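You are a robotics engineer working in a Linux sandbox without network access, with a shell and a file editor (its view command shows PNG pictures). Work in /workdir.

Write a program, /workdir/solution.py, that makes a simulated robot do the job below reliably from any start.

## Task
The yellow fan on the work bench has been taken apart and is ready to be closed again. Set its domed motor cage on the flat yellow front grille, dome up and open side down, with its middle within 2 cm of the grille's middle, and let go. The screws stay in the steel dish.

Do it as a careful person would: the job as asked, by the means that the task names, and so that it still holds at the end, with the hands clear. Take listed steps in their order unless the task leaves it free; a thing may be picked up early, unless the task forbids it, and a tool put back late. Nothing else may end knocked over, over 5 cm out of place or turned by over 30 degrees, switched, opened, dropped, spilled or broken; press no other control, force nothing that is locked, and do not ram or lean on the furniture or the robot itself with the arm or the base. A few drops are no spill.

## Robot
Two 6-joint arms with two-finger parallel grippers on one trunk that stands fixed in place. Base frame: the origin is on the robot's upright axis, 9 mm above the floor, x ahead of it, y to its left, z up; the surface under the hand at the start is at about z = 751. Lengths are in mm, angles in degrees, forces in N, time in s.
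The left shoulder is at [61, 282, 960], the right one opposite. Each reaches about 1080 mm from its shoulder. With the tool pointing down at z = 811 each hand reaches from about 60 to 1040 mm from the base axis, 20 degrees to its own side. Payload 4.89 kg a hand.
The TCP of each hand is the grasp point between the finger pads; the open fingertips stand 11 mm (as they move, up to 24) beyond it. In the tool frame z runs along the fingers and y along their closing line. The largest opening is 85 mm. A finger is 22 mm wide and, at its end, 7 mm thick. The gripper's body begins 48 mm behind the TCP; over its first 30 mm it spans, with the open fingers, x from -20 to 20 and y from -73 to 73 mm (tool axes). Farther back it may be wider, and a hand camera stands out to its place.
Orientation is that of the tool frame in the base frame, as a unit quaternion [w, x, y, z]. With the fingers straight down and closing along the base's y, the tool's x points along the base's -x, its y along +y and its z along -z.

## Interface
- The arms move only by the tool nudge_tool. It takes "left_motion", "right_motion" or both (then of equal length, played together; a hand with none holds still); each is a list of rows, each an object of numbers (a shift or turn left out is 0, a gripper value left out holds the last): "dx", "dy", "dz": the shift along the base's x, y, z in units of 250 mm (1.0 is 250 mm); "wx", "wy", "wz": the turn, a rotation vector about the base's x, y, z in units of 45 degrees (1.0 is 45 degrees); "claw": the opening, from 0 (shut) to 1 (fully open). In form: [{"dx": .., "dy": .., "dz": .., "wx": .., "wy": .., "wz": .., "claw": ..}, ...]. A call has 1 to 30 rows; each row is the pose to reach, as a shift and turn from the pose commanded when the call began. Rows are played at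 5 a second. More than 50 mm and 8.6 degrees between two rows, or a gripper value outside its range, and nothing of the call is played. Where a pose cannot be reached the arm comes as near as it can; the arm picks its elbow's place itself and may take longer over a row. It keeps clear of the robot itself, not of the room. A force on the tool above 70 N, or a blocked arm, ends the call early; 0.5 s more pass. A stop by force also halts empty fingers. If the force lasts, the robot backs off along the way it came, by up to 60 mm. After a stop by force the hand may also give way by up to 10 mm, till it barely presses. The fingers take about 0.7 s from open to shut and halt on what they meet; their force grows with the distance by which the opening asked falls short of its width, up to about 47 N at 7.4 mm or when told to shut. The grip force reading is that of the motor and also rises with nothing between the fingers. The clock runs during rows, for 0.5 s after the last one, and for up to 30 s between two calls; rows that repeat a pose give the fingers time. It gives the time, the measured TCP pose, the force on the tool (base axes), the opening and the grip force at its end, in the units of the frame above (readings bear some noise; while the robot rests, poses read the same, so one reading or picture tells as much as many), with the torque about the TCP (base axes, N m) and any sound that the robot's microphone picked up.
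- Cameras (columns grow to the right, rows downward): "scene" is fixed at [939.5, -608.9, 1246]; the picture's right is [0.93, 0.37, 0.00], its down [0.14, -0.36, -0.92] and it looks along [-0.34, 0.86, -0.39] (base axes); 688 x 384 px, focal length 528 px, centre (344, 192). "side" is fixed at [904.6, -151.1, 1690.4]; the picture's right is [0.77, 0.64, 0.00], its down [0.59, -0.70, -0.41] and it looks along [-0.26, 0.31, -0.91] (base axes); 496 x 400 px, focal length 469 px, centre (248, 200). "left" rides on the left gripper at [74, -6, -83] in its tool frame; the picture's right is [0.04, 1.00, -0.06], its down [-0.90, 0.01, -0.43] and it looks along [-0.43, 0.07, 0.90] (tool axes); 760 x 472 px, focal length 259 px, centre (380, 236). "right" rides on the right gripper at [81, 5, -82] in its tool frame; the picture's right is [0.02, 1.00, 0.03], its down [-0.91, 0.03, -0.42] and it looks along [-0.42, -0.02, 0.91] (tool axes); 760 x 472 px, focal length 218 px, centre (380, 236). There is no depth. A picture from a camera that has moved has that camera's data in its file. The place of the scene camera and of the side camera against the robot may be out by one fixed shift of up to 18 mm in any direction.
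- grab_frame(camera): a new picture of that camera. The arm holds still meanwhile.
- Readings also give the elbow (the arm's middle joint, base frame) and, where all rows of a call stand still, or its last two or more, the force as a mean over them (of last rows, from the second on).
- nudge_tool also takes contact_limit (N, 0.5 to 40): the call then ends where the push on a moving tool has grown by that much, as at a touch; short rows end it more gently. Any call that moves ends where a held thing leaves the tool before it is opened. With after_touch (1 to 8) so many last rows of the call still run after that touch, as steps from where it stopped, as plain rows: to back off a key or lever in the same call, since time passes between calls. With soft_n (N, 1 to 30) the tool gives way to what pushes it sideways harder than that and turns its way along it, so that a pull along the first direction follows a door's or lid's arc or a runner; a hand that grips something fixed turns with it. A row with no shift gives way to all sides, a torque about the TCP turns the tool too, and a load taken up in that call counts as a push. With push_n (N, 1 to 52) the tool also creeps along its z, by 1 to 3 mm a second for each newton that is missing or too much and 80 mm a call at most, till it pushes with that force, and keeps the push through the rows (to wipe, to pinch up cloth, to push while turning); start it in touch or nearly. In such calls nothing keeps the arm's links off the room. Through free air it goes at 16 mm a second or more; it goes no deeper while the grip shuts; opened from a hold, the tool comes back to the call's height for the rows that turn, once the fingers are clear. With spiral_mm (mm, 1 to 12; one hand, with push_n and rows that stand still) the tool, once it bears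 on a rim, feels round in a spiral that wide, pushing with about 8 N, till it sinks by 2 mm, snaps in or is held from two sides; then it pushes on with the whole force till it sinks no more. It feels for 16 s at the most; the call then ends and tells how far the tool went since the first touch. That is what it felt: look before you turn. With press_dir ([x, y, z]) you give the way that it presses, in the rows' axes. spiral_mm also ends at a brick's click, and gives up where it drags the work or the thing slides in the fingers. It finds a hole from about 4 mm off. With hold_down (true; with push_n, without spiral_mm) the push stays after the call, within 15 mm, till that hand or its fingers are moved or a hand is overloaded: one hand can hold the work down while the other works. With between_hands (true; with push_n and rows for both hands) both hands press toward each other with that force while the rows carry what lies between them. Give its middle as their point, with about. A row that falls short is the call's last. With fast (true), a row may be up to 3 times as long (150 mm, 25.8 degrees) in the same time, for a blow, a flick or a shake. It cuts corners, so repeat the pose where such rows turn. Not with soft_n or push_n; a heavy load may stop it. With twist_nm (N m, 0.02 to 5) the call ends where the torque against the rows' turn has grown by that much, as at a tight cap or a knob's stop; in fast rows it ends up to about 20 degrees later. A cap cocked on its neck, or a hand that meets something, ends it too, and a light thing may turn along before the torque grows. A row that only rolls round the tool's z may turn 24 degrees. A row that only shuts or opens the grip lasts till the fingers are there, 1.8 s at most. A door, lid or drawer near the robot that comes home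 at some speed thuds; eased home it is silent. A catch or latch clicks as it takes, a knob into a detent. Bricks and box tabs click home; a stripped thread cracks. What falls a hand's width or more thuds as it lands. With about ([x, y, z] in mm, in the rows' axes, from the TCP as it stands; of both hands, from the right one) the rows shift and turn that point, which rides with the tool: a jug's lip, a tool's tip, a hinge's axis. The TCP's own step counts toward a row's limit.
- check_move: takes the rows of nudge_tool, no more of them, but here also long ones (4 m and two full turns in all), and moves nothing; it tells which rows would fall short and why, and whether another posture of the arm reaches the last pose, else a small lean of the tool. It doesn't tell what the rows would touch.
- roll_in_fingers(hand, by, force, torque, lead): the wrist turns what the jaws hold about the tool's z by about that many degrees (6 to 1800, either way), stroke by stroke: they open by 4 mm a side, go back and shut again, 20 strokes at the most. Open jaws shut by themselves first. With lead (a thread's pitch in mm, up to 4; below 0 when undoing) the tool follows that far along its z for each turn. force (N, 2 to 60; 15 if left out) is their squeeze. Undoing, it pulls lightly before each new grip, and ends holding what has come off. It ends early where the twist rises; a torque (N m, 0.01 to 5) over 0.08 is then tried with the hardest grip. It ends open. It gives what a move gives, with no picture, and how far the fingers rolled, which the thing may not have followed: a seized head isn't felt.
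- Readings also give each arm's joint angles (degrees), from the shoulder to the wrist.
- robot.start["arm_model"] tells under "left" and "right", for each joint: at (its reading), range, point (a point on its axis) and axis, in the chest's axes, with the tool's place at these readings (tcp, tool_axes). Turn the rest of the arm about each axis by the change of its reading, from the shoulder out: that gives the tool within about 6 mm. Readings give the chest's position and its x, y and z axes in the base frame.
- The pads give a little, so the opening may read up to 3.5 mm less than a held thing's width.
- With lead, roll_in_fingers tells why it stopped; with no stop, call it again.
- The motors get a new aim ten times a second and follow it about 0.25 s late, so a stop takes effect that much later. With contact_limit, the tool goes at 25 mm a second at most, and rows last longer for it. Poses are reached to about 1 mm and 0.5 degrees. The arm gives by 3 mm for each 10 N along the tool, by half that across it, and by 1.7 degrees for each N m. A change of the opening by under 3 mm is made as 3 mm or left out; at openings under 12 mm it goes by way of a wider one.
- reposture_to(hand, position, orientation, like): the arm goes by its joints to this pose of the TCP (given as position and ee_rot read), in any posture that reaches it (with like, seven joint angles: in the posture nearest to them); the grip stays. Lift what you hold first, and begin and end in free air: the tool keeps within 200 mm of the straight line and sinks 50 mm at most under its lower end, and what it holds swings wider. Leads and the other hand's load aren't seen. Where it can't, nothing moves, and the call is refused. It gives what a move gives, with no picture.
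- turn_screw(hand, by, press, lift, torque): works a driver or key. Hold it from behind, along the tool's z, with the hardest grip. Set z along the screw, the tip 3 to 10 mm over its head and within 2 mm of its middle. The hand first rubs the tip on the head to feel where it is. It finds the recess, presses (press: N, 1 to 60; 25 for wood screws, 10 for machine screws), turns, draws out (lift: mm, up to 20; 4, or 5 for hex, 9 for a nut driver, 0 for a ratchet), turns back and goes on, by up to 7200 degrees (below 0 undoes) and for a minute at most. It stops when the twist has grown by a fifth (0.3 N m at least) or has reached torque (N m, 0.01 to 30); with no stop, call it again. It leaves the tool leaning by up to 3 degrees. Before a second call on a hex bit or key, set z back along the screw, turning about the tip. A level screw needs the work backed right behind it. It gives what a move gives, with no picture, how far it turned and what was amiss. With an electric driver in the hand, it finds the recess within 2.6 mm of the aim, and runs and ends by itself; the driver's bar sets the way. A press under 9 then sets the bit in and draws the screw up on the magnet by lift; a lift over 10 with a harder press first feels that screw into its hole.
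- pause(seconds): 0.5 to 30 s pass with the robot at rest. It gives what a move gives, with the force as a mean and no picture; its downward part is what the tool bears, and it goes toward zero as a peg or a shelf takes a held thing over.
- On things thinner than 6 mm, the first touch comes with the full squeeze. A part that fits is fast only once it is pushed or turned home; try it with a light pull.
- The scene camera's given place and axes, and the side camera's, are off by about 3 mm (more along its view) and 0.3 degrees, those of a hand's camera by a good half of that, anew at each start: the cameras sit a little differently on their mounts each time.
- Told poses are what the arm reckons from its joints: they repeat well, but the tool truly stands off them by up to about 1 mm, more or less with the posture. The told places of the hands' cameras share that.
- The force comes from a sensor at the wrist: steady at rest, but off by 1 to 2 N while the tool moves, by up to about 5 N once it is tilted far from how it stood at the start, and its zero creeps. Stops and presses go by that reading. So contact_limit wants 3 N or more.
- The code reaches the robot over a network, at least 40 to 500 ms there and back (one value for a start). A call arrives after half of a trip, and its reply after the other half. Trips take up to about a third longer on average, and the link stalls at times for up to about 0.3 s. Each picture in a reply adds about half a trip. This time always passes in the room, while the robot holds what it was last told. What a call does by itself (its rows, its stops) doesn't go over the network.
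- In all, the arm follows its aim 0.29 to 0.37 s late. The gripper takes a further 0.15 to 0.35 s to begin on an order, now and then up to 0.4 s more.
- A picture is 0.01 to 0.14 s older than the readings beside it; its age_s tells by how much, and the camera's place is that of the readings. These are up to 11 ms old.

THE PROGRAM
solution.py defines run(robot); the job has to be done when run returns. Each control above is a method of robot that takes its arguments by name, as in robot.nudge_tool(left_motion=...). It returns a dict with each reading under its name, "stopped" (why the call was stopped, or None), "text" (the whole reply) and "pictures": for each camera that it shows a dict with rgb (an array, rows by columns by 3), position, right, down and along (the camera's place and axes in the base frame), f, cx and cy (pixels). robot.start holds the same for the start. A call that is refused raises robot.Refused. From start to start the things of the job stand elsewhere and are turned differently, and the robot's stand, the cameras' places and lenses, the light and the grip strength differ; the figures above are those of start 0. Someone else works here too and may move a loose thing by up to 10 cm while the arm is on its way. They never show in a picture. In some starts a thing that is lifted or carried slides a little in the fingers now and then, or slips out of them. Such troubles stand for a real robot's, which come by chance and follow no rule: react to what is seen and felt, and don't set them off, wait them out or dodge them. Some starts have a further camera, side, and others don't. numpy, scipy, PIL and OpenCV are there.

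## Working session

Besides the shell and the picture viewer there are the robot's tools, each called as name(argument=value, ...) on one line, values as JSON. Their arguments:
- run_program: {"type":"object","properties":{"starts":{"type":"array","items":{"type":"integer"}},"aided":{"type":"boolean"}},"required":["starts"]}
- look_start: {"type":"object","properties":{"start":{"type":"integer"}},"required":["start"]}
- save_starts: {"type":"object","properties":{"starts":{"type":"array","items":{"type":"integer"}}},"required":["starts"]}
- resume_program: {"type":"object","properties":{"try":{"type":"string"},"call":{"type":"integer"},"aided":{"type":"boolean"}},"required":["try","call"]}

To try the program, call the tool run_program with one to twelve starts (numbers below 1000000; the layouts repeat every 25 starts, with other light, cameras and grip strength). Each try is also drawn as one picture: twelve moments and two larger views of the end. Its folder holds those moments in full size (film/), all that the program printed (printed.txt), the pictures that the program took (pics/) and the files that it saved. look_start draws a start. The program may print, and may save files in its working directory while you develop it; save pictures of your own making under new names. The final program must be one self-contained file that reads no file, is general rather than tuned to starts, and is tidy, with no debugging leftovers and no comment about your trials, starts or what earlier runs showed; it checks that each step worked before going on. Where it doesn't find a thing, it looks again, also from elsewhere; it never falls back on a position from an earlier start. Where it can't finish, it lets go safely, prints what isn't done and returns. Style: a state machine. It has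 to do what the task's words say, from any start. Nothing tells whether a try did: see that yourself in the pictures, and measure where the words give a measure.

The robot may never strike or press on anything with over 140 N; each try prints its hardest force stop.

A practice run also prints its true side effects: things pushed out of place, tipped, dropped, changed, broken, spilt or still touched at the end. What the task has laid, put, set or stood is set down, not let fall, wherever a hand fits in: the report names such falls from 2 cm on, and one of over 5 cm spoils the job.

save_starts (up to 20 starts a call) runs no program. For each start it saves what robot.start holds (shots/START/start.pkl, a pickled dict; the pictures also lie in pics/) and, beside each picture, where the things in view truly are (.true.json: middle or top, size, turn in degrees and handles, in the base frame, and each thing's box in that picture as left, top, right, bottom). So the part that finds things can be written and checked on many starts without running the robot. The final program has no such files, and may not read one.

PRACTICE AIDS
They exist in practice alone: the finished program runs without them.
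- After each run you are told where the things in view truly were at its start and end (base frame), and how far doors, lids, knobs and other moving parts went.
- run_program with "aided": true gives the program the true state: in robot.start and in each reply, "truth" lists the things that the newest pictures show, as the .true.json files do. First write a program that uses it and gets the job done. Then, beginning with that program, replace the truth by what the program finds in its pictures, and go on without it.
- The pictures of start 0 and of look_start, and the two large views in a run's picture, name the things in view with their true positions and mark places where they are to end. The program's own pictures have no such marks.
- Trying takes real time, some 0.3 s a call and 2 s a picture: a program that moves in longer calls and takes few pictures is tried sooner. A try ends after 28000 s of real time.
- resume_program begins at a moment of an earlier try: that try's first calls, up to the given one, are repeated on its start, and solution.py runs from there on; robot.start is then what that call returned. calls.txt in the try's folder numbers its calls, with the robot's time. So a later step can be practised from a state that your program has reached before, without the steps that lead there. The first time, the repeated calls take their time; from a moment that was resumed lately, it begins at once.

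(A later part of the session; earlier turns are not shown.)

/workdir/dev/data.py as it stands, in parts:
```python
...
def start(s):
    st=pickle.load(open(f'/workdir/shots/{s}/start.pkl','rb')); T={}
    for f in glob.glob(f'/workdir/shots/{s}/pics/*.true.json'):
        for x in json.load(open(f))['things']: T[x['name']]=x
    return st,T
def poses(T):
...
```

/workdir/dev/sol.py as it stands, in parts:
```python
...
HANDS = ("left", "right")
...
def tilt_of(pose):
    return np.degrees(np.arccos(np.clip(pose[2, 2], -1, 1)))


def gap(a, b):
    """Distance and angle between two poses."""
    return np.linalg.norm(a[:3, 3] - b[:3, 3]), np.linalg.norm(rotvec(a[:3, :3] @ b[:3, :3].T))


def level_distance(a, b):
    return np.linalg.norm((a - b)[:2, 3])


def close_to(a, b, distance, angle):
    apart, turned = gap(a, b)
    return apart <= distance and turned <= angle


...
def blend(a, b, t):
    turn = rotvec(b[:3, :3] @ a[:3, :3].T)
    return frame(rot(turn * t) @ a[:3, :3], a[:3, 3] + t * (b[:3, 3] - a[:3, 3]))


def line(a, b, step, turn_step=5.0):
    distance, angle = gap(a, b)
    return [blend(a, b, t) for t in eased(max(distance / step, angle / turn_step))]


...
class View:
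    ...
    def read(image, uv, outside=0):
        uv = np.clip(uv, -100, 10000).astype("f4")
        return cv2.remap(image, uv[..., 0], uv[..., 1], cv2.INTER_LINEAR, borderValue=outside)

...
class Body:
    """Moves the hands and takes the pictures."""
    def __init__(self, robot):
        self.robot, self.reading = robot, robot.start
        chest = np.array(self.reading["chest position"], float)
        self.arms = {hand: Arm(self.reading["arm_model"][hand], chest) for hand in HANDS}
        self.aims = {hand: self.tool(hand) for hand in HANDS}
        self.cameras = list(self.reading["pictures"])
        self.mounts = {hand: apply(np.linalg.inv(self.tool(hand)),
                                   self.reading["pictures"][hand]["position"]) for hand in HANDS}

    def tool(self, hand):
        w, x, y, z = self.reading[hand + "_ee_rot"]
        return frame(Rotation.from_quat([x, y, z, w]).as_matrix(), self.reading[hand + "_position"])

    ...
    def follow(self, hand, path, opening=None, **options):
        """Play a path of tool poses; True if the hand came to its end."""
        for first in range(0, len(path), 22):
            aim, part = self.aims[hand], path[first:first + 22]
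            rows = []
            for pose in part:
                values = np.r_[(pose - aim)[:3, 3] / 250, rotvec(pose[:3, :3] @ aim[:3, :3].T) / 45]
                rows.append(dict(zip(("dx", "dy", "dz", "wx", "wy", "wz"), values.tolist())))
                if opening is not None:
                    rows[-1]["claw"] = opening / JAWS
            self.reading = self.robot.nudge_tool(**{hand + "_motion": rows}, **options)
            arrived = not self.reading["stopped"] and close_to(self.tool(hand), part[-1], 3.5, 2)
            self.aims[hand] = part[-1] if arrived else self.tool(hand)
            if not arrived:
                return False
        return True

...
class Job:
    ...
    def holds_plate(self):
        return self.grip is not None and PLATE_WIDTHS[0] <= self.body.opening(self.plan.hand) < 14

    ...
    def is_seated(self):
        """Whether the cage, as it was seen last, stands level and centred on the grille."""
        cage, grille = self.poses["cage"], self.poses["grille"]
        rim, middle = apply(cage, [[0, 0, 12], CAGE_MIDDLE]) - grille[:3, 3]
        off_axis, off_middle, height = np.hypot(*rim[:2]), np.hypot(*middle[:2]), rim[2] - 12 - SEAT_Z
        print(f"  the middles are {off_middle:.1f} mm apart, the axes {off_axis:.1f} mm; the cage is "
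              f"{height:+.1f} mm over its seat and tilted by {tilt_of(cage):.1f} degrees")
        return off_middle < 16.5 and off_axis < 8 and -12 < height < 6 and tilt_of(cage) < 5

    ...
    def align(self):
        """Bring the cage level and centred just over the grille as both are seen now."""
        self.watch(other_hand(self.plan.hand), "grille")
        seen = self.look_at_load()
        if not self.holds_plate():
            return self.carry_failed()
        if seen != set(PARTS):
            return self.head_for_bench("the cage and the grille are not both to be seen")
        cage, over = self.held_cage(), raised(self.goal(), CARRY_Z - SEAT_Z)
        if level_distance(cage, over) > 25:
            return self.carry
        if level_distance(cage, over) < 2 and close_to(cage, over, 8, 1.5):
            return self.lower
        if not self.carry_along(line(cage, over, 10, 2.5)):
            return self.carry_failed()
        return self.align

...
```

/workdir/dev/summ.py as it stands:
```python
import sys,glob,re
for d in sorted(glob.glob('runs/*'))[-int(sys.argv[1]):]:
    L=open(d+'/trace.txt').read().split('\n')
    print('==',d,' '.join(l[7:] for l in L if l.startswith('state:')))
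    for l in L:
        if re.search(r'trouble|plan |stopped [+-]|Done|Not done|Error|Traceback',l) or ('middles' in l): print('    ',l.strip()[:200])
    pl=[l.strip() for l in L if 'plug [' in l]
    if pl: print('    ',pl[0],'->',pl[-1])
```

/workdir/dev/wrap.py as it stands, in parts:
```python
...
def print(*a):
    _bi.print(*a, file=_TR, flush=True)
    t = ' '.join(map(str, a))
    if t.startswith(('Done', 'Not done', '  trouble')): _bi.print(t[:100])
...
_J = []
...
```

run_program(starts=[1000,1001,1002,1003,1004,1005,1006,1007,1008,1009,1015,1018], aided=true)

```text
start 1000: the program ran to its end; ended at 78 s after 67 calls; force stops 0; side effects: none; picture: runs/013_start1000/film.png
truly, at the start (base frame, mm): desk fan motor cage middle [672.0, -36.0, 821.0], turned -31.0 degrees; desk fan middle [947.0, 219.0, 767.0], turned -128.0 degrees; desk fan switch middle [679.0, -13.0, 884.0], slid to 0.0 (shut 0.0, open 12.0); sponge middle [566.0, -300.0, 767.0]; desk fan cord middle [734.0, -148.0, 772.0]; torch middle [783.0, -405.0, 773.0], turned -76.0 degrees; desk fan impeller middle [677.0, -28.0, 775.0], turned to -0.0 degrees (shut 0.0, open 360.0); desk fan plug middle [859.0, -63.0, 758.0], turned 32.0 degrees
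truly, at the end (base frame, mm): desk fan motor cage middle [941.0, 211.0, 841.0], turned -38.0 degrees; desk fan middle [947.0, 219.0, 767.0], turned -128.0 degrees; desk fan switch middle [950.0, 233.0, 903.0], slid to 0.0 (shut 0.0, open 12.0); desk fan impeller middle [946.0, 218.0, 795.0], turned to -2.5 degrees (shut 0.0, open 360.0); desk fan cord middle [805.0, -66.0, 784.0]; desk fan plug middle [859.0, -63.0, 758.0], turned 32.0 degrees; tester screwdriver middle [1108.0, 312.0, 759.0], turned -49.0 degrees; paint brush middle [1133.0, 377.0, 760.0], turned -50.0 degrees; screw dish middle [1249.0, 197.0, 763.0], turned -128.0 degrees
truly, parts that move: desk fan switch slides from 0 (shut) to 12 (open) mm: 0 at the start, 0 to 0 on the way, 0 at the end; desk fan impeller turns from 0 (shut) to 360 (open) degrees: -0 at the start, -4.8 to -0 on the way, -2.5 at the end; spares drawer slides from 0 (shut) to 320 (open) mm: 0 at the start, 0 to 0 on the way, 0 at the end; tool drawer slides from 0 (shut) to 320 (open) mm: 0 at the start, 0 to 0 on the way, 0 at the end
Done: the motor cage is seated on the grille and the hands are clear.

start 1001: the program ran to its end; ended at 75 s after 69 calls; force stops 0; side effects: none; picture: runs/013_start1001/film.png
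truly, at the start (base frame, mm): desk fan motor cage middle [757.0, 3.0, 838.0], turned 48.0 degrees; desk fan middle [939.0, 169.0, 784.0], turned -129.0 degrees; desk fan switch middle [736.0, 14.0, 901.0], slid to 0.0 (shut 0.0, open 12.0); sponge middle [632.0, -315.0, 785.0]; desk fan impeller middle [750.0, 9.0, 792.0], turned to 7.9 degrees (shut 0.0, open 360.0); desk fan cord middle [798.0, -149.0, 790.0]; spares drawer middle [648.0, -26.0, 652.0], slid to 0.0 (shut 0.0, open 320.0); desk fan plug middle [860.0, -186.0, 775.0], turned 51.0 degrees; torch middle [705.0, -399.0, 790.0], turned -114.0 degrees
truly, at the end (base frame, mm): desk fan motor cage middle [932.0, 161.0, 854.0], turned -39.0 degrees; desk fan middle [939.0, 170.0, 784.0], turned -130.0 degrees; desk fan switch middle [940.0, 181.0, 918.0], slid to 0.0 (shut 0.0, open 12.0); desk fan impeller middle [939.0, 170.0, 809.0], turned to 16.3 degrees (shut 0.0, open 360.0); tester screwdriver middle [1091.0, 260.0, 776.0], turned -34.0 degrees; desk fan cord middle [811.0, -103.0, 793.0]; paint brush middle [1111.0, 343.0, 777.0], turned -45.0 degrees; desk fan plug middle [860.0, -186.0, 775.0], turned 51.0 degrees; screw dish middle [1240.0, 142.0, 780.0], turned -129.0 degrees
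truly, parts that move: desk fan switch slides from 0 (shut) to 12 (open) mm: 0 at the start, 0 to 0 on the way, 0 at the end; desk fan impeller turns from 0 (shut) to 360 (open) degrees: 7.9 at the start, 4.8 to 16.3 on the way, 16.3 at the end; spares drawer slides from 0 (shut) to 320 (open) mm: 0 at the start, 0 to 0 on the way, 0 at the end; tool drawer slides from 0 (shut) to 320 (open) mm: 0 at the start, 0 to 0 on the way, 0 at the end
Done: the motor cage is seated on the grille and the hands are clear.

start 1002: the program ran to its end; ended at 72 s after 67 calls; force stops 0; side effects: none; picture: runs/013_start1002/film.png
truly, at the start (base frame, mm): desk fan motor cage middle [660.0, -132.0, 824.0], turned -124.0 degrees; desk fan middle [908.0, 86.0, 770.0], turned -135.0 degrees; desk fan switch middle [682.0, -140.0, 886.0], slid to 0.0 (shut 0.0, open 12.0); desk fan cord middle [626.0, -243.0, 776.0]; desk fan impeller middle [668.0, -137.0, 778.0], turned to -12.9 degrees (shut 0.0, open 360.0); desk fan plug middle [810.0, -276.0, 761.0], turned 82.0 degrees; sponge middle [470.0, -351.0, 770.0]; torch middle [660.0, -548.0, 776.0], turned -86.0 degrees
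truly, at the end (base frame, mm): desk fan motor cage middle [901.0, 79.0, 840.0], turned -45.0 degrees; desk fan middle [909.0, 86.0, 770.0], turned -135.0 degrees; desk fan switch middle [911.0, 98.0, 903.0], slid to 0.0 (shut 0.0, open 12.0); desk fan impeller middle [909.0, 86.0, 794.0], turned to -17.6 degrees (shut 0.0, open 360.0); desk fan cord middle [764.0, -168.0, 781.0]; tester screwdriver middle [1066.0, 158.0, 762.0], turned -53.0 degrees; desk fan plug middle [810.0, -276.0, 761.0], turned 82.0 degrees; paint brush middle [1131.0, 202.0, 762.0], turned -46.0 degrees; screw dish middle [1205.0, 30.0, 766.0], turned -135.0 degrees
truly, parts that move: desk fan switch slides from 0 (shut) to 12 (open) mm: 0 at the start, 0 to 0 on the way, 0 at the end; desk fan impeller turns from 0 (shut) to 360 (open) degrees: -12.9 at the start, -17.7 to -12.5 on the way, -17.6 at the end
Done: the motor cage is seated on the grille and the hands are clear.

start 1003: the program ran to its end; ended at 126 s after 71 calls; force stops 0; side effects: none; picture: runs/013_start1003/film.png
truly, at the start (base frame, mm): desk fan motor cage middle [720.0, -96.0, 828.0], turned 75.0 degrees; desk fan middle [923.0, 62.0, 774.0], turned -133.0 degrees; desk fan switch middle [696.0, -95.0, 891.0], slid to 0.0 (shut 0.0, open 12.0); sponge middle [589.0, -439.0, 775.0]; desk fan impeller middle [711.0, -93.0, 782.0], turned to 0.0 degrees (shut 0.0, open 360.0); desk fan cord middle [745.0, -224.0, 780.0]
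truly, at the end (base frame, mm): desk fan motor cage middle [916.0, 55.0, 845.0], turned -43.0 degrees; desk fan middle [923.0, 63.0, 774.0], turned -133.0 degrees; desk fan switch middle [926.0, 75.0, 908.0], slid to 0.0 (shut 0.0, open 12.0); desk fan impeller middle [924.0, 63.0, 799.0], turned to 1.3 degrees (shut 0.0, open 360.0); tester screwdriver middle [1093.0, 117.0, 766.0], turned -69.0 degrees; paint brush middle [1185.0, 179.0, 767.0], turned -37.0 degrees; desk fan cord middle [746.0, -192.0, 784.0]; screw dish middle [1221.0, 15.0, 770.0], turned -133.0 degrees; desk fan plug middle [791.0, -302.0, 765.0], turned 19.0 degrees; spray bottle trigger middle [1356.0, 205.0, 984.0], turned to -0.0 degrees (shut 0.0, open 20.0); dust cloth middle [1268.0, 338.0, 759.0], its own corners [[1253.0, 482.0, 759.0], [1128.0, 331.0, 760.0], [1280.0, 204.0, 759.0], [1404.0, 355.0, 759.0]], 100% lying open; spray bottle middle [1363.0, 169.0, 893.0], turned -78.0 degrees
truly, parts that move: desk fan switch slides from 0 (shut) to 12 (open) mm: 0 at the start, 0 to 0 on the way, 0 at the end; desk fan impeller turns from 0 (shut) to 360 (open) degrees: 0 at the start, -7.6 to 1.3 on the way, 1.3 at the end; spares drawer slides from 0 (shut) to 320 (open) mm: 0 at the start, 0 to 0 on the way, 0 at the end; tool drawer slides from 0 (shut) to 320 (open) mm: 0 at the start, 0 to 0 on the way, 0 at the end; spray bottle trigger turns from 0 (shut) to 20 (open) degrees: -0 at the start, -0 to -0 on the way, -0 at the end
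Done: the motor cage is seated on the grille and the hands are clear.

start 1004: the program ran to its end; ended at 85 s after 68 calls; force stops 0; side effects: none; picture: runs/013_start1004/film.png
truly, at the start (base frame, mm): desk fan motor cage middle [687.0, 14.0, 823.0], turned 7.0 degrees; desk fan middle [913.0, 191.0, 769.0], turned -129.0 degrees; desk fan switch middle [678.0, 37.0, 886.0], slid to 0.0 (shut 0.0, open 12.0); sponge middle [572.0, -341.0, 770.0]; desk fan cord middle [763.0, -130.0, 781.0]; desk fan impeller middle [686.0, 24.0, 777.0], turned to -7.7 degrees (shut 0.0, open 360.0); desk fan plug middle [815.0, -183.0, 760.0], turned 135.0 degrees
truly, at the end (base frame, mm): desk fan motor cage middle [907.0, 184.0, 839.0], turned -38.0 degrees; desk fan middle [914.0, 192.0, 769.0], turned -129.0 degrees; desk fan switch middle [915.0, 204.0, 903.0], slid to 0.0 (shut 0.0, open 12.0); desk fan impeller middle [913.0, 192.0, 794.0], turned to -16.9 degrees (shut 0.0, open 360.0); desk fan cord middle [848.0, -56.0, 782.0]; tester screwdriver middle [1034.0, 295.0, 761.0], turned -40.0 degrees; desk fan plug middle [814.0, -182.0, 760.0], turned 131.0 degrees; paint brush middle [1101.0, 324.0, 762.0], turned -48.0 degrees; screw dish middle [1215.0, 168.0, 765.0], turned -129.0 degrees
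truly, parts that move: desk fan switch slides from 0 (shut) to 12 (open) mm: 0 at the start, 0 to 0 on the way, 0 at the end; desk fan impeller turns from 0 (shut) to 360 (open) degrees: -7.7 at the start, -19.7 to -7.7 on the way, -16.9 at the end; spares drawer slides from 0 (shut) to 320 (open) mm: 0 at the start, 0 to 0 on the way, 0 at the end; tool drawer slides from 0 (shut) to 320 (open) mm: 0 at the start, 0 to 0 on the way, 0 at the end
Done: the motor cage is seated on the grille and the hands are clear.

start 1005: the program ran to its end; ended at 82 s after 68 calls; force stops 0; side effects: none; picture: runs/013_start1005/film.png
truly, at the start (base frame, mm): desk fan motor cage middle [757.0, -17.0, 826.0], turned 32.0 degrees; desk fan middle [976.0, 136.0, 772.0], turned -133.0 degrees; sponge middle [566.0, -269.0, 773.0]; desk fan switch middle [739.0, 0.0, 889.0], slid to 0.0 (shut 0.0, open 12.0); desk fan cord middle [792.0, -176.0, 780.0]; desk fan impeller middle [752.0, -9.0, 780.0], turned to -11.7 degrees (shut 0.0, open 360.0); torch middle [732.0, -445.0, 778.0], turned -29.0 degrees; spares drawer middle [674.0, -40.0, 640.0], slid to 0.0 (shut 0.0, open 320.0); desk fan plug middle [878.0, -229.0, 763.0], turned 2.0 degrees
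truly, at the end (base frame, mm): desk fan motor cage middle [969.0, 128.0, 842.0], turned -43.0 degrees; desk fan middle [976.0, 136.0, 772.0], turned -133.0 degrees; desk fan switch middle [979.0, 148.0, 906.0], slid to 0.0 (shut 0.0, open 12.0); desk fan impeller middle [976.0, 136.0, 797.0], turned to -9.5 degrees (shut 0.0, open 360.0); desk fan cord middle [809.0, -129.0, 781.0]; desk fan plug middle [878.0, -229.0, 763.0], turned 3.0 degrees; tester screwdriver middle [1173.0, 158.0, 764.0], turned -82.0 degrees
truly, parts that move: desk fan switch slides from 0 (shut) to 12 (open) mm: 0 at the start, 0 to 0 on the way, 0 at the end; desk fan impeller turns from 0 (shut) to 360 (open) degrees: -11.7 at the start, -16.4 to -9.5 on the way, -9.5 at the end; spares drawer slides from 0 (shut) to 320 (open) mm: 0 at the start, 0 to 0 on the way, 0 at the end; tool drawer slides from 0 (shut) to 320 (open) mm: 0 at the start, 0 to 0 on the way, 0 at the end
Done: the motor cage is seated on the grille and the hands are clear.

start 1006: the program ran to its end; ended at 194 s after 238 calls; force stops 0; side effects: none; picture: runs/013_start1006/film.png
truly, at the start (base frame, mm): desk fan motor cage middle [664.0, -97.0, 826.0], turned 146.0 degrees; desk fan middle [942.0, 68.0, 772.0], turned -139.0 degrees; desk fan switch middle [656.0, -119.0, 888.0], slid to 0.0 (shut 0.0, open 12.0); sponge middle [492.0, -297.0, 772.0]; desk fan impeller middle [659.0, -104.0, 780.0], turned to 3.3 degrees (shut 0.0, open 360.0); desk fan cord middle [734.0, -206.0, 778.0]; desk fan plug middle [732.0, -272.0, 763.0], turned 51.0 degrees; torch middle [660.0, -466.0, 778.0], turned -27.0 degrees; spares drawer middle [624.0, -78.0, 639.0], slid to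 0.0 (shut 0.0, open 320.0)
truly, at the end (base frame, mm): desk fan motor cage middle [928.0, 70.0, 843.0], turned -99.0 degrees; desk fan middle [940.0, 68.0, 772.0], turned -139.0 degrees; desk fan switch middle [954.0, 70.0, 905.0], slid to 0.0 (shut 0.0, open 12.0); desk fan impeller middle [936.0, 70.0, 797.0], turned to -2.7 degrees (shut 0.0, open 360.0); desk fan cord middle [763.0, -78.0, 785.0]; paint brush middle [1144.0, 238.0, 764.0], turned -69.0 degrees; tester screwdriver middle [1111.0, 94.0, 764.0], turned -77.0 degrees; desk fan plug middle [732.0, -272.0, 763.0], turned 51.0 degrees; spray bottle trigger middle [1326.0, 125.0, 981.0], turned to -0.0 degrees (shut 0.0, open 20.0); desk fan screw 3 middle [1214.0, -7.0, 768.0], turned -139.0 degrees
truly, parts that move: desk fan switch slides from 0 (shut) to 12 (open) mm: 0 at the start, 0 to 0 on the way, 0 at the end; desk fan impeller turns from 0 (shut) to 360 (open) degrees: 3.3 at the start, -3.2 to 5.9 on the way, -2.7 at the end; spares drawer slides from 0 (shut) to 320 (open) mm: 0 at the start, 0 to 0 on the way, 0 at the end; spray bottle trigger turns from 0 (shut) to 20 (open) degrees: -0 at the start, -0 to -0 on the way, -0 at the end
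Not done: the motor cage is not known to be seated on the grille; the cage is not seated on the gril

start 1007: the program ran to its end; ended at 118 s after 76 calls; force stops 0; side effects: none; picture: runs/013_start1007/film.png
truly, at the start (base frame, mm): desk fan motor cage middle [576.0, -168.0, 823.0], turned 121.0 degrees; desk fan middle [943.0, 56.0, 769.0], turned -141.0 degrees; desk fan switch middle [559.0, -185.0, 885.0], slid to 0.0 (shut 0.0, open 12.0); desk fan impeller middle [568.0, -173.0, 777.0], turned to 0.4 degrees (shut 0.0, open 360.0); desk fan cord middle [687.0, -235.0, 774.0]; sponge middle [445.0, -345.0, 769.0]; torch middle [620.0, -472.0, 775.0], turned -20.0 degrees; desk fan plug middle [781.0, -206.0, 760.0], turned -5.0 degrees
truly, at the end (base frame, mm): desk fan motor cage middle [936.0, 50.0, 839.0], turned -50.0 degrees; desk fan middle [944.0, 57.0, 769.0], turned -141.0 degrees; desk fan switch middle [948.0, 68.0, 902.0], slid to 0.0 (shut 0.0, open 12.0); desk fan impeller middle [944.0, 57.0, 793.0], turned to 6.1 degrees (shut 0.0, open 360.0); tester screwdriver middle [1117.0, 109.0, 761.0], turned -40.0 degrees; paint brush middle [1167.0, 185.0, 761.0], turned -50.0 degrees; desk fan cord middle [735.0, -181.0, 778.0]; desk fan plug middle [781.0, -207.0, 760.0], turned -3.0 degrees; spray bottle trigger middle [1336.0, 102.0, 978.0], turned to -0.0 degrees (shut 0.0, open 20.0); screw dish middle [1233.0, -30.0, 765.0], turned -141.0 degrees; spray bottle middle [1349.0, 68.0, 888.0], turned -70.0 degrees; dust cloth middle [1322.0, 284.0, 754.0], its own corners [[1325.0, 428.0, 754.0], [1182.0, 295.0, 754.0], [1316.0, 149.0, 754.0], [1459.0, 282.0, 754.0]], 100% lying open
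truly, parts that move: desk fan switch slides from 0 (shut) to 12 (open) mm: 0 at the start, 0 to 0 on the way, 0 at the end; desk fan impeller turns from 0 (shut) to 360 (open) degrees: 0.4 at the start, -4 to 6.2 on the way, 6.1 at the end; spares drawer slides from 0 (shut) to 320 (open) mm: 0 at the start, 0 to 0 on the way, 0 at the end; spray bottle trigger turns from 0 (shut) to 20 (open) degrees: -0 at the start, -0 to -0 on the way, -0 at the end; tool drawer slides from 0 (shut) to 320 (open) mm: 0 at the start, 0 to 0 on the way, 0 at the end
Done: the motor cage is seated on the grille and the hands are clear.

start 1008: the program ran to its end; ended at 80 s after 69 calls; force stops 0; side effects: none; picture: runs/013_start1008/film.png
truly, at the start (base frame, mm): desk fan motor cage middle [713.0, -6.0, 831.0], turned -135.0 degrees; desk fan middle [913.0, 193.0, 778.0], turned -130.0 degrees; desk fan switch middle [734.0, -18.0, 894.0], slid to 0.0 (shut 0.0, open 12.0); desk fan cord middle [648.0, -111.0, 783.0]; desk fan impeller middle [720.0, -12.0, 786.0], turned to -6.8 degrees (shut 0.0, open 360.0); sponge middle [614.0, -292.0, 778.0]; desk fan plug middle [820.0, -167.0, 769.0], turned 47.0 degrees; spares drawer middle [621.0, -1.0, 645.0], slid to 0.0 (shut 0.0, open 320.0)
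truly, at the end (base frame, mm): desk fan motor cage middle [906.0, 187.0, 851.0], turned -39.0 degrees; desk fan middle [913.0, 193.0, 778.0], turned -130.0 degrees; desk fan switch middle [916.0, 208.0, 914.0], slid to 0.0 (shut 0.0, open 12.0); desk fan impeller middle [911.0, 194.0, 805.0], turned to -13.5 degrees (shut 0.0, open 360.0); desk fan cord middle [769.0, -53.0, 789.0]; tester screwdriver middle [1088.0, 283.0, 770.0], turned -25.0 degrees; desk fan plug middle [820.0, -167.0, 769.0], turned 46.0 degrees; paint brush middle [1138.0, 325.0, 770.0], turned -22.0 degrees; screw dish middle [1214.0, 164.0, 773.0], turned -130.0 degrees
truly, parts that move: desk fan switch slides from 0 (shut) to 12 (open) mm: 0 at the start, 0 to 0 on the way, 0 at the end; desk fan impeller turns from 0 (shut) to 360 (open) degrees: -6.8 at the start, -13.8 to -6.8 on the way, -13.5 at the end; spares drawer slides from 0 (shut) to 320 (open) mm: 0 at the start, 0 to 0 on the way, 0 at the end
Done: the motor cage is seated on the grille and the hands are clear.

start 1009: the program ran to its end; ended at 79 s after 69 calls; force stops 0; side effects: none; picture: runs/013_start1009/film.png
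truly, at the start (base frame, mm): desk fan motor cage middle [648.0, -123.0, 833.0], turned 80.0 degrees; desk fan middle [937.0, 110.0, 779.0], turned -131.0 degrees; desk fan switch middle [624.0, -125.0, 895.0], slid to 0.0 (shut 0.0, open 12.0); desk fan impeller middle [638.0, -121.0, 787.0], turned to -17.9 degrees (shut 0.0, open 360.0); sponge middle [527.0, -304.0, 779.0]; desk fan cord middle [750.0, -176.0, 787.0]; desk fan plug middle [767.0, -224.0, 770.0], turned 131.0 degrees; spares drawer middle [640.0, -76.0, 647.0], slid to 0.0 (shut 0.0, open 320.0)
truly, at the end (base frame, mm): desk fan motor cage middle [930.0, 103.0, 849.0], turned -41.0 degrees; desk fan middle [938.0, 111.0, 779.0], turned -131.0 degrees; desk fan switch middle [940.0, 123.0, 913.0], slid to 0.0 (shut 0.0, open 12.0); desk fan impeller middle [938.0, 111.0, 804.0], turned to -12.0 degrees (shut 0.0, open 360.0); tester screwdriver middle [1119.0, 168.0, 771.0], turned -69.0 degrees; paint brush middle [1179.0, 262.0, 771.0], turned -27.0 degrees; desk fan cord middle [789.0, -141.0, 788.0]; desk fan plug middle [767.0, -224.0, 770.0], turned 130.0 degrees; screw dish middle [1237.0, 73.0, 775.0], turned -131.0 degrees; dust cloth middle [1273.0, 396.0, 764.0], its own corners [[1253.0, 540.0, 764.0], [1133.0, 385.0, 764.0], [1289.0, 263.0, 764.0], [1409.0, 417.0, 764.0]], 100% lying open; spray bottle middle [1356.0, 176.0, 898.0], turned -152.0 degrees
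truly, parts that move: desk fan switch slides from 0 (shut) to 12 (open) mm: 0 at the start, 0 to 0 on the way, 0 at the end; desk fan impeller turns from 0 (shut) to 360 (open) degrees: -17.9 at the start, -21 to -11.9 on the way, -12 at the end; spares drawer slides from 0 (shut) to 320 (open) mm: 0 at the start, 0 to 0 on the way, 0 at the end; tool drawer slides from 0 (shut) to 320 (open) mm: 0 at the start, 0 to 0 on the way, 0 at the end
Done: the motor cage is seated on the grille and the hands are clear.

start 1015: the program ran to its end; ended at 79 s after 69 calls; force stops 0; side effects: none; picture: runs/013_start1015/film.png
truly, at the start (base frame, mm): desk fan motor cage middle [690.0, -212.0, 840.0], turned -83.0 degrees; desk fan middle [972.0, -35.0, 786.0], turned -141.0 degrees; desk fan switch middle [712.0, -204.0, 902.0], slid to 0.0 (shut 0.0, open 12.0); sponge middle [531.0, -386.0, 786.0]; desk fan cord middle [703.0, -331.0, 791.0]; desk fan impeller middle [699.0, -211.0, 794.0], turned to -0.3 degrees (shut 0.0, open 360.0); desk fan plug middle [822.0, -341.0, 777.0], turned 51.0 degrees; torch middle [666.0, -638.0, 792.0], turned -23.0 degrees
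truly, at the end (base frame, mm): desk fan motor cage middle [964.0, -41.0, 856.0], turned -50.0 degrees; desk fan middle [973.0, -34.0, 786.0], turned -141.0 degrees; desk fan switch middle [976.0, -23.0, 919.0], slid to 0.0 (shut 0.0, open 12.0); desk fan impeller middle [973.0, -34.0, 810.0], turned to -1.3 degrees (shut 0.0, open 360.0); desk fan cord middle [796.0, -283.0, 799.0]; desk fan plug middle [822.0, -341.0, 777.0], turned 51.0 degrees; tester screwdriver middle [1163.0, 12.0, 778.0], turned -67.0 degrees; paint brush middle [1180.0, 125.0, 778.0], turned -32.0 degrees
truly, parts that move: desk fan switch slides from 0 (shut) to 12 (open) mm: 0 at the start, 0 to 0 on the way, 0 at the end; desk fan impeller turns from 0 (shut) to 360 (open) degrees: -0.3 at the start, -1.3 to 0.9 on the way, -1.3 at the end; spares drawer slides from 0 (shut) to 320 (open) mm: 0 at the start, 0 to 0 on the way, 0 at the end
Done: the motor cage is seated on the grille and the hands are clear.

start 1018: the program ran to its end; ended at 75 s after 72 calls; force stops 0; side effects: none; picture: runs/013_start1018/film.png
truly, at the start (base frame, mm): desk fan motor cage middle [633.0, -204.0, 827.0], turned -124.0 degrees; desk fan middle [947.0, 109.0, 774.0], turned -131.0 degrees; desk fan switch middle [656.0, -212.0, 890.0], slid to 0.0 (shut 0.0, open 12.0); sponge middle [538.0, -331.0, 774.0]; desk fan impeller middle [641.0, -210.0, 782.0], turned to -0.0 degrees (shut 0.0, open 360.0); desk fan cord middle [668.0, -252.0, 779.0]
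truly, at the end (base frame, mm): desk fan motor cage middle [941.0, 101.0, 844.0], turned -41.0 degrees; desk fan middle [948.0, 109.0, 774.0], turned -131.0 degrees; desk fan switch middle [950.0, 121.0, 907.0], slid to 0.0 (shut 0.0, open 12.0); desk fan impeller middle [948.0, 109.0, 798.0], turned to -10.5 degrees (shut 0.0, open 360.0); desk fan cord middle [785.0, -154.0, 783.0]; tester screwdriver middle [1062.0, 231.0, 766.0], turned -26.0 degrees; desk fan plug middle [816.0, -190.0, 765.0], turned 5.0 degrees; paint brush middle [1140.0, 270.0, 766.0], turned -31.0 degrees
truly, parts that move: desk fan switch slides from 0 (shut) to 12 (open) mm: 0 at the start, 0 to 0 on the way, 0 at the end; desk fan impeller turns from 0 (shut) to 360 (open) degrees: -0 at the start, -10.7 to -0 on the way, -10.5 at the end; spares drawer slides from 0 (shut) to 320 (open) mm: 0 at the start, 0 to 0 on the way, 0 at the end; tool drawer slides from 0 (shut) to 320 (open) mm: 0 at the start, 0 to 0 on the way, 0 at the end
Done: the motor cage is seated on the grille and the hands are clear.
```

```bash
cd /workdir && python dev/summ.py 12 | cut -c1-220 | grep -E "^==|trouble|plan" | sed 's/survey inspect choose approach pinch lift turn/.../'; awk '/state: align/,0' runs/013_start1006/trace.txt | grep -v "plug \[" | grep -v "state: align" | cut -c1-135 | head -30; tail -22 runs/013_start1006/trace.txt | cut -c1-135
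```

```text
== runs/013_start1000 ... carry carry carry align align lower release withdraw inspect finish
     plan [-1] 12.0 left side -1 lean 20 flip 1 turn -7 goalyaw -128 cost 0.2 on_grille True
== runs/013_start1001 ... carry carry carry align align lower release withdraw inspect finish
     plan [-1, 1] 12.5 left side -1 lean 20 flip 1 turn -88 goalyaw -129 cost 3.1 on_grille True
== runs/013_start1002 ... carry carry carry align align lower release withdraw inspect finish
     plan [-1] 8.5 left side -1 lean 20 flip 1 turn 79 goalyaw -135 cost 1.2 on_grille True
== runs/013_start1003 ... carry carry carry align align lower release withdraw inspect finish
     plan [-1, 1] 7.5 right side -1 lean 20 flip 1 turn -118 goalyaw -133 cost 1.8 on_grille True
== runs/013_start1004 ... carry carry carry align align lower release withdraw inspect finish
     plan [-1] 10.5 left side -1 lean 20 flip 1 turn -46 goalyaw -129 cost 0.8 on_grille True
== runs/013_start1005 ... carry carry carry align align lower release withdraw inspect finish
     plan [-1, 1] 10.0 left side -1 lean 20 flip 1 turn -75 goalyaw -133 cost 1.2 on_grille True
== runs/013_start1006 ... carry carry carry align align align lower release withdraw inspect choose approach pinch lift turn carry align align align align align align align alig
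     plan [1] 11.0 right side 1 lean 20 flip 1 turn 115 goalyaw 171 cost 4.0 on_grille True
     plan [1] 24.0 right side 1 lean 20 flip 1 turn 0 goalyaw 171 cost 2.9 on_grille True
== runs/013_start1007 ... carry carry carry carry align align lower release withdraw inspect finish
     plan [-1, 1] 10.6 right side -1 lean 30 flip 1 turn -172 goalyaw -141 cost 3.2 on_grille True
== runs/013_start1008 ... carry carry carry align align lower release withdraw inspect finish
     plan [-1] 10.0 left side -1 lean 20 flip 1 turn 96 goalyaw -130 cost 1.2 on_grille True
== runs/013_start1009 ... carry carry carry align align lower release withdraw inspect finish
     plan [-1, 1] 10.1 right side -1 lean 30 flip 1 turn -122 goalyaw -132 cost 3.4 on_grille True
== runs/013_start1015 ... carry carry carry align align lower release withdraw inspect finish
     plan [-1] 14.5 right side -1 lean 20 flip 1 turn 32 goalyaw -141 cost 0.8 on_grille True
== runs/013_start1018 ... carry carry carry carry align align lower release withdraw inspect finish
     plan [-1] 8.5 left side -1 lean 20 flip 1 turn 82 goalyaw -131 cost 1.2 on_grille True
      #41 nudge t=58.9 left n=22 p=[938.3, 274.7, 1034.3] F=[0.6, -1.8, 1.4] T=[0.31, 0.07, -0.02] w=85.3 roll=-32.3  
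      see cage (940.9 67.2 811.2 yaw 171.6 tilt 0.2) 0.75 err [-0.1  0.4 -2.8] 0.6 true tilt 0.6 cpu 0.3
      see grille (942.2 67.9 753.1 yaw 41.2 tilt 0.5) 0.94 err [ 0.2 -0.1 -2.9] 0.2 true tilt 0.0 cpu 0.3
      #46 nudge t=61.8 right n=3 p=[835.7, 69.8, 902.5] F=[-1.1, -0.5, -3.1] T=[-0.02, 0.25, -0.06] w=8.0 roll=-60.1  
      see cage (941.6 64.2 791.7 yaw 171.0 tilt 1.9) 0.75 err [ 0.8  0.9 -2.3] -0.0 true tilt 2.4 cpu 0.3
      see grille (942.2 67.9 753.1 yaw 41.2 tilt 0.6) 0.94 err [ 0.2 -0.1 -2.9] 0.2 true tilt 0.0 cpu 0.3
      #51 nudge t=64.5 right n=2 p=[834.9, 69.6, 906.3] F=[-0.8, -0.1, -4.3] T=[0.02, 0.3, -0.07] w=8.0 roll=-60.3  
      see cage (941.6 67.3 795.5 yaw 171.0 tilt 0.1) 0.78 err [ 0.6  0.5 -2.5] -0.0 true tilt 0.6 cpu 0.3
      see grille (942.2 68.1 753.2 yaw 41.2 tilt 0.6) 0.95 err [ 0.2  0.1 -2.8] 0.2 true tilt 0.0 cpu 0.3
state: lower
      #56 nudge t=70.3 right n=21 p=[836.0, 69.8, 882.8] F=[0.0, 0.7, -1.9] T=[0.12, 0.01, -0.06] w=8.0 roll=-60.3 stopped in row 19 (r
      see cage (944.3 68.6 773.8 yaw 170.8 tilt 1.1) 0.79 err [ 1.1  0.6 -2.2] -0.2 true tilt 0.6 cpu 0.3
      see grille (942.7 68.3 753.4 yaw 41.3 tilt 0.7) 0.93 err [ 0.7  0.3 -2.6] 0.3 true tilt 0.0 cpu 0.3
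  the middles are 8.6 mm apart, the axes 1.5 mm; the cage is +0.4 mm over its seat and tilted by 1.1 degrees
state: release
      #61 nudge t=73.2 right n=2 p=[833.5, 70.4, 882.5] F=[-1.5, 0.4, 0.4] T=[-0.1, -0.14, -0.09] w=15.1 roll=-60.1  
state: withdraw
      #62 nudge t=74.2 right n=1 p=[833.5, 70.4, 882.5] F=[-1.3, 0.7, 0.6] T=[-0.13, -0.1, -0.08] w=15.1 roll=-60.1  
      #63 pause t=75.4 right n=0 p=[833.5, 70.4, 882.5] F=[-1.4, 0.9, 0.6] T=[-0.16, -0.1, -0.09] w=15.1 roll=-60.1  
      #64 nudge t=77.5 right n=6 p=[829.7, 55.6, 919.7] F=[-0.7, 0.1, -0.3] T=[-0.01, -0.1, -0.07] w=15.5 roll=-61.0  
      #65 pause t=78.7 right n=0 p=[829.7, 55.7, 919.8] F=[-0.7, 0.0, -0.2] T=[0.01, -0.1, -0.07] w=15.5 roll=-61.0  
      #66 nudge t=80.6 right n=5 p=[827.2, 40.9, 957.0] F=[-0.8, 0.3, -0.1] T=[-0.04, -0.09, -0.07] w=15.5 roll=-62.0  
      #67 pause t=81.8 right n=0 p=[827.2, 41.0, 956.7] F=[-0.7, 0.1, 0.0] T=[-0.02, -0.08, -0.05] w=15.5 roll=-62.0  
state: inspect
      #68 nudge t=85.5 right n=14 p=[855.5, 51.8, 1040.2] F=[-1.4, -0.6, -0.9] T=[0.05, -0.22, -0.03] w=84.8 roll=-8.4  
      see cage (945.8 68.8 774.7 yaw 170.9 tilt 5.0) 0.84 err [ 1.3  1.  -1.3] -0.1 true tilt 4.6 cpu 0.7
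      see grille (942.9 68.0 754.5 yaw 41.2 tilt 0.7) 0.93 err [ 0.9  1.  -1.5] 0.2 true tilt 0.0 cpu 0.7
  the middles are 12.3 mm apart, the axes 2.0 mm; the cage is +0.2 mm over its seat and tilted by 5.0 degrees
state: choose
      plan [1] 24.0 right side 1 lean 20 flip 1 turn 0 goalyaw 171 cost 2.9 on_grille True
      #220 nudge t=175.6 right n=1 p=[832.7, 70.4, 904.9] F=[-0.7, 0.4, -3.5] T=[-0.13, 0.29, -0.05] w=8.0 roll=-60.6  
state: align
      see cage (937.8 69.3 794.9 yaw 171.5 tilt 0.8) 0.76 err [ 1.2  1.5 -2.1] -0.5 true tilt 1.3 cpu 0.3
      see grille (940.3 68.7 754.0 yaw 41.3 tilt 1.2) 0.92 err [ 0.3  0.7 -2. ] 0.3 true tilt 0.0 cpu 0.3
      plug [732.0, -272.0, 763.0]
      #225 nudge t=178.1 right n=1 p=[832.7, 70.4, 904.9] F=[-0.5, 0.3, -3.4] T=[-0.12, 0.3, -0.04] w=8.0 roll=-60.6  
state: align
      see cage (937.8 69.3 794.8 yaw 171.5 tilt 0.8) 0.74 err [ 1.2  1.5 -2.2] -0.5 true tilt 1.3 cpu 0.3
      see grille (940.3 68.8 753.9 yaw 41.3 tilt 1.2) 0.93 err [ 0.3  0.8 -2.1] 0.3 true tilt 0.0 cpu 0.3
      plug [732.0, -272.0, 763.0]
      #230 nudge t=180.6 right n=1 p=[832.7, 70.4, 904.9] F=[-0.3, 0.4, -3.5] T=[-0.12, 0.34, -0.03] w=8.0 roll=-60.6  
state: align
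state: give_up
Not done: the motor cage is not known to be seated on the grille; the cage is not seated on the grille
      #231 nudge t=183.9 right n=22 p=[831.5, 70.3, 882.0] F=[-0.4, 0.1, -1.6] T=[0.02, 0.19, -0.03] w=8.0 roll=-60.7 stopped in row 13
      #232 nudge t=185.5 right n=2 p=[829.8, 71.0, 882.0] F=[-0.1, 0.2, 0.7] T=[-0.05, -0.08, -0.05] w=15.5 roll=-60.6  
      #233 nudge t=186.6 right n=1 p=[829.8, 70.9, 881.8] F=[-0.2, 0.3, 0.5] T=[-0.05, -0.1, -0.06] w=15.5 roll=-60.6  
      #234 pause t=187.8 right n=0 p=[829.8, 70.9, 881.8] F=[0.0, 0.0, 0.6] T=[-0.04, -0.08, -0.05] w=15.5 roll=-60.6  
      #235 nudge t=189.6 right n=5 p=[827.7, 57.8, 919.5] F=[0.2, 0.1, 1.1] T=[-0.06, 0.05, 0.0] w=15.5 roll=-61.4  
      #236 pause t=190.8 right n=0 p=[827.7, 57.9, 919.4] F=[-0.2, 0.0, 0.4] T=[-0.01, 0.0, -0.01] w=15.5 roll=-61.4  
      #237 nudge t=192.9 right n=6 p=[825.2, 45.3, 957.5] F=[-0.2, 0.8, 0.2] T=[-0.11, -0.03, -0.04] w=15.5 roll=-62.1  
      #238 pause t=194.1 right n=0 p=[825.2, 45.3, 957.4] F=[-0.1, 0.4, 0.2] T=[-0.07, -0.01, -0.03] w=15.5 roll=-62.2  
```

```bash
cd /workdir && python - <<'E'
import re
s=open('dev/sol.py').read()
def rep(a,b,n=1):
    global s
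    assert s.count(a)==n,(s.count(a),a)
    s=s.replace(a,b)
rep('''        self.aims = {hand: self.tool(hand) for hand in HANDS}
''','')
rep('''        for first in range(0, len(path), 22):
            aim, part = self.aims[hand], path[first:first + 22]
            rows = []
''','''        aim = self.tool(hand)
        for first in range(0, len(path), 22):
            part, rows = path[first:first + 22], []
''')
rep('''            arrived = not self.reading["stopped"] and close_to(self.tool(hand), part[-1], 3.5, 2)
            self.aims[hand] = part[-1] if arrived else self.tool(hand)
            if not arrived:
                return False
''','''            aim = part[-1]
            if self.reading["stopped"] or not close_to(self.tool(hand), aim, 5, 2.5):
                return False
''')
s=re.sub(r'\.aims\[([\w.]+)\]',r'.tool(\1)',s)
rep('''        aim = self.tool(hand)
        count = max(1, int(np.ceil(gap(aim, goal)[0] / step)), int(np.ceil(gap(aim, goal)[1] / 4)))
        path = [blend(aim, goal, (index + 1) / count) for index in range(count)]
''','''        distance, angle = gap(self.tool(hand), goal)
        count = int(max(distance / step, angle / 4)) + 1
        path = [blend(self.tool(hand), goal, (index + 1) / count) for index in range(count)]
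''')
rep('''        aim = self.body.tool(self.plan.hand)
        if not close_to(aim, tools[0], 8, 3):
            tools = line(aim, tools[0], 10, 3) + tools[1:]
''','''        tool = self.body.tool(self.plan.hand)
        if not close_to(tool, tools[0], 8, 3):
            tools = line(tool, tools[0], 10, 3) + tools[1:]
''')
rep('''        if level_distance(cage, over) < 2 and close_to(cage, over, 8, 1.5):
''','''        leeway = 1 + self.visits["align"] / 6
        if level_distance(cage, over) < 1.5 * leeway and close_to(cage, over, 8, 1.2 * leeway):
''')
rep('tilt_of(cage) < 5','tilt_of(cage) < 7')
rep('''        """Play a path of tool poses; True if the hand came to its end."""''','''        """Play a path of tool poses from where the hand is; True if it came to the path's end."""''')
open('dev/sol.py','w').write(s)

# a way to rehearse a slip: open the jaws in mid-carry
open('dev/slip_tail.py','w').write('''
# ---- dev: rehearse a drop ----
import zlib as _z
_follow = Body.follow
_D = dict(done=False)
def _follow2(self, hand, path, opening=None, **o):
    j = _J[0]
    if not _D['done'] and j.holds_plate() and hand == j.plan.hand and not o and opening is None:
        G = j.poses['grille']; want = DROP_AT[int(abs(self.robot.start['left_position'][0] * 10 + self.robot.start['right_position'][1] * 10)) % len(DROP_AT)]
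        for k, t in enumerate(path):
            d = level_distance(t @ np.linalg.inv(j.grip), G)
            if d < want:
                _D['done'] = True
                _follow(self, hand, path[:k + 1]); print('  trouble: REHEARSED DROP at', round(d))
                _follow(self, hand, [self.tool(hand)] * 3, 16); _follow(self, hand, [self.tool(hand)] * 2, 0)
                return False
    return _follow(self, hand, path, opening, **o)
Body.follow = _follow2
DROP_AT = [230, 190, 160, 130, 100, 70, 40]
''')
E
grep -n "aims" dev/sol.py; cat dev/sol.py dev/wrap.py dev/slip_tail.py > solution.py; python -c "import solution"; rm -f trace.txt
```

```text
(no output)
```

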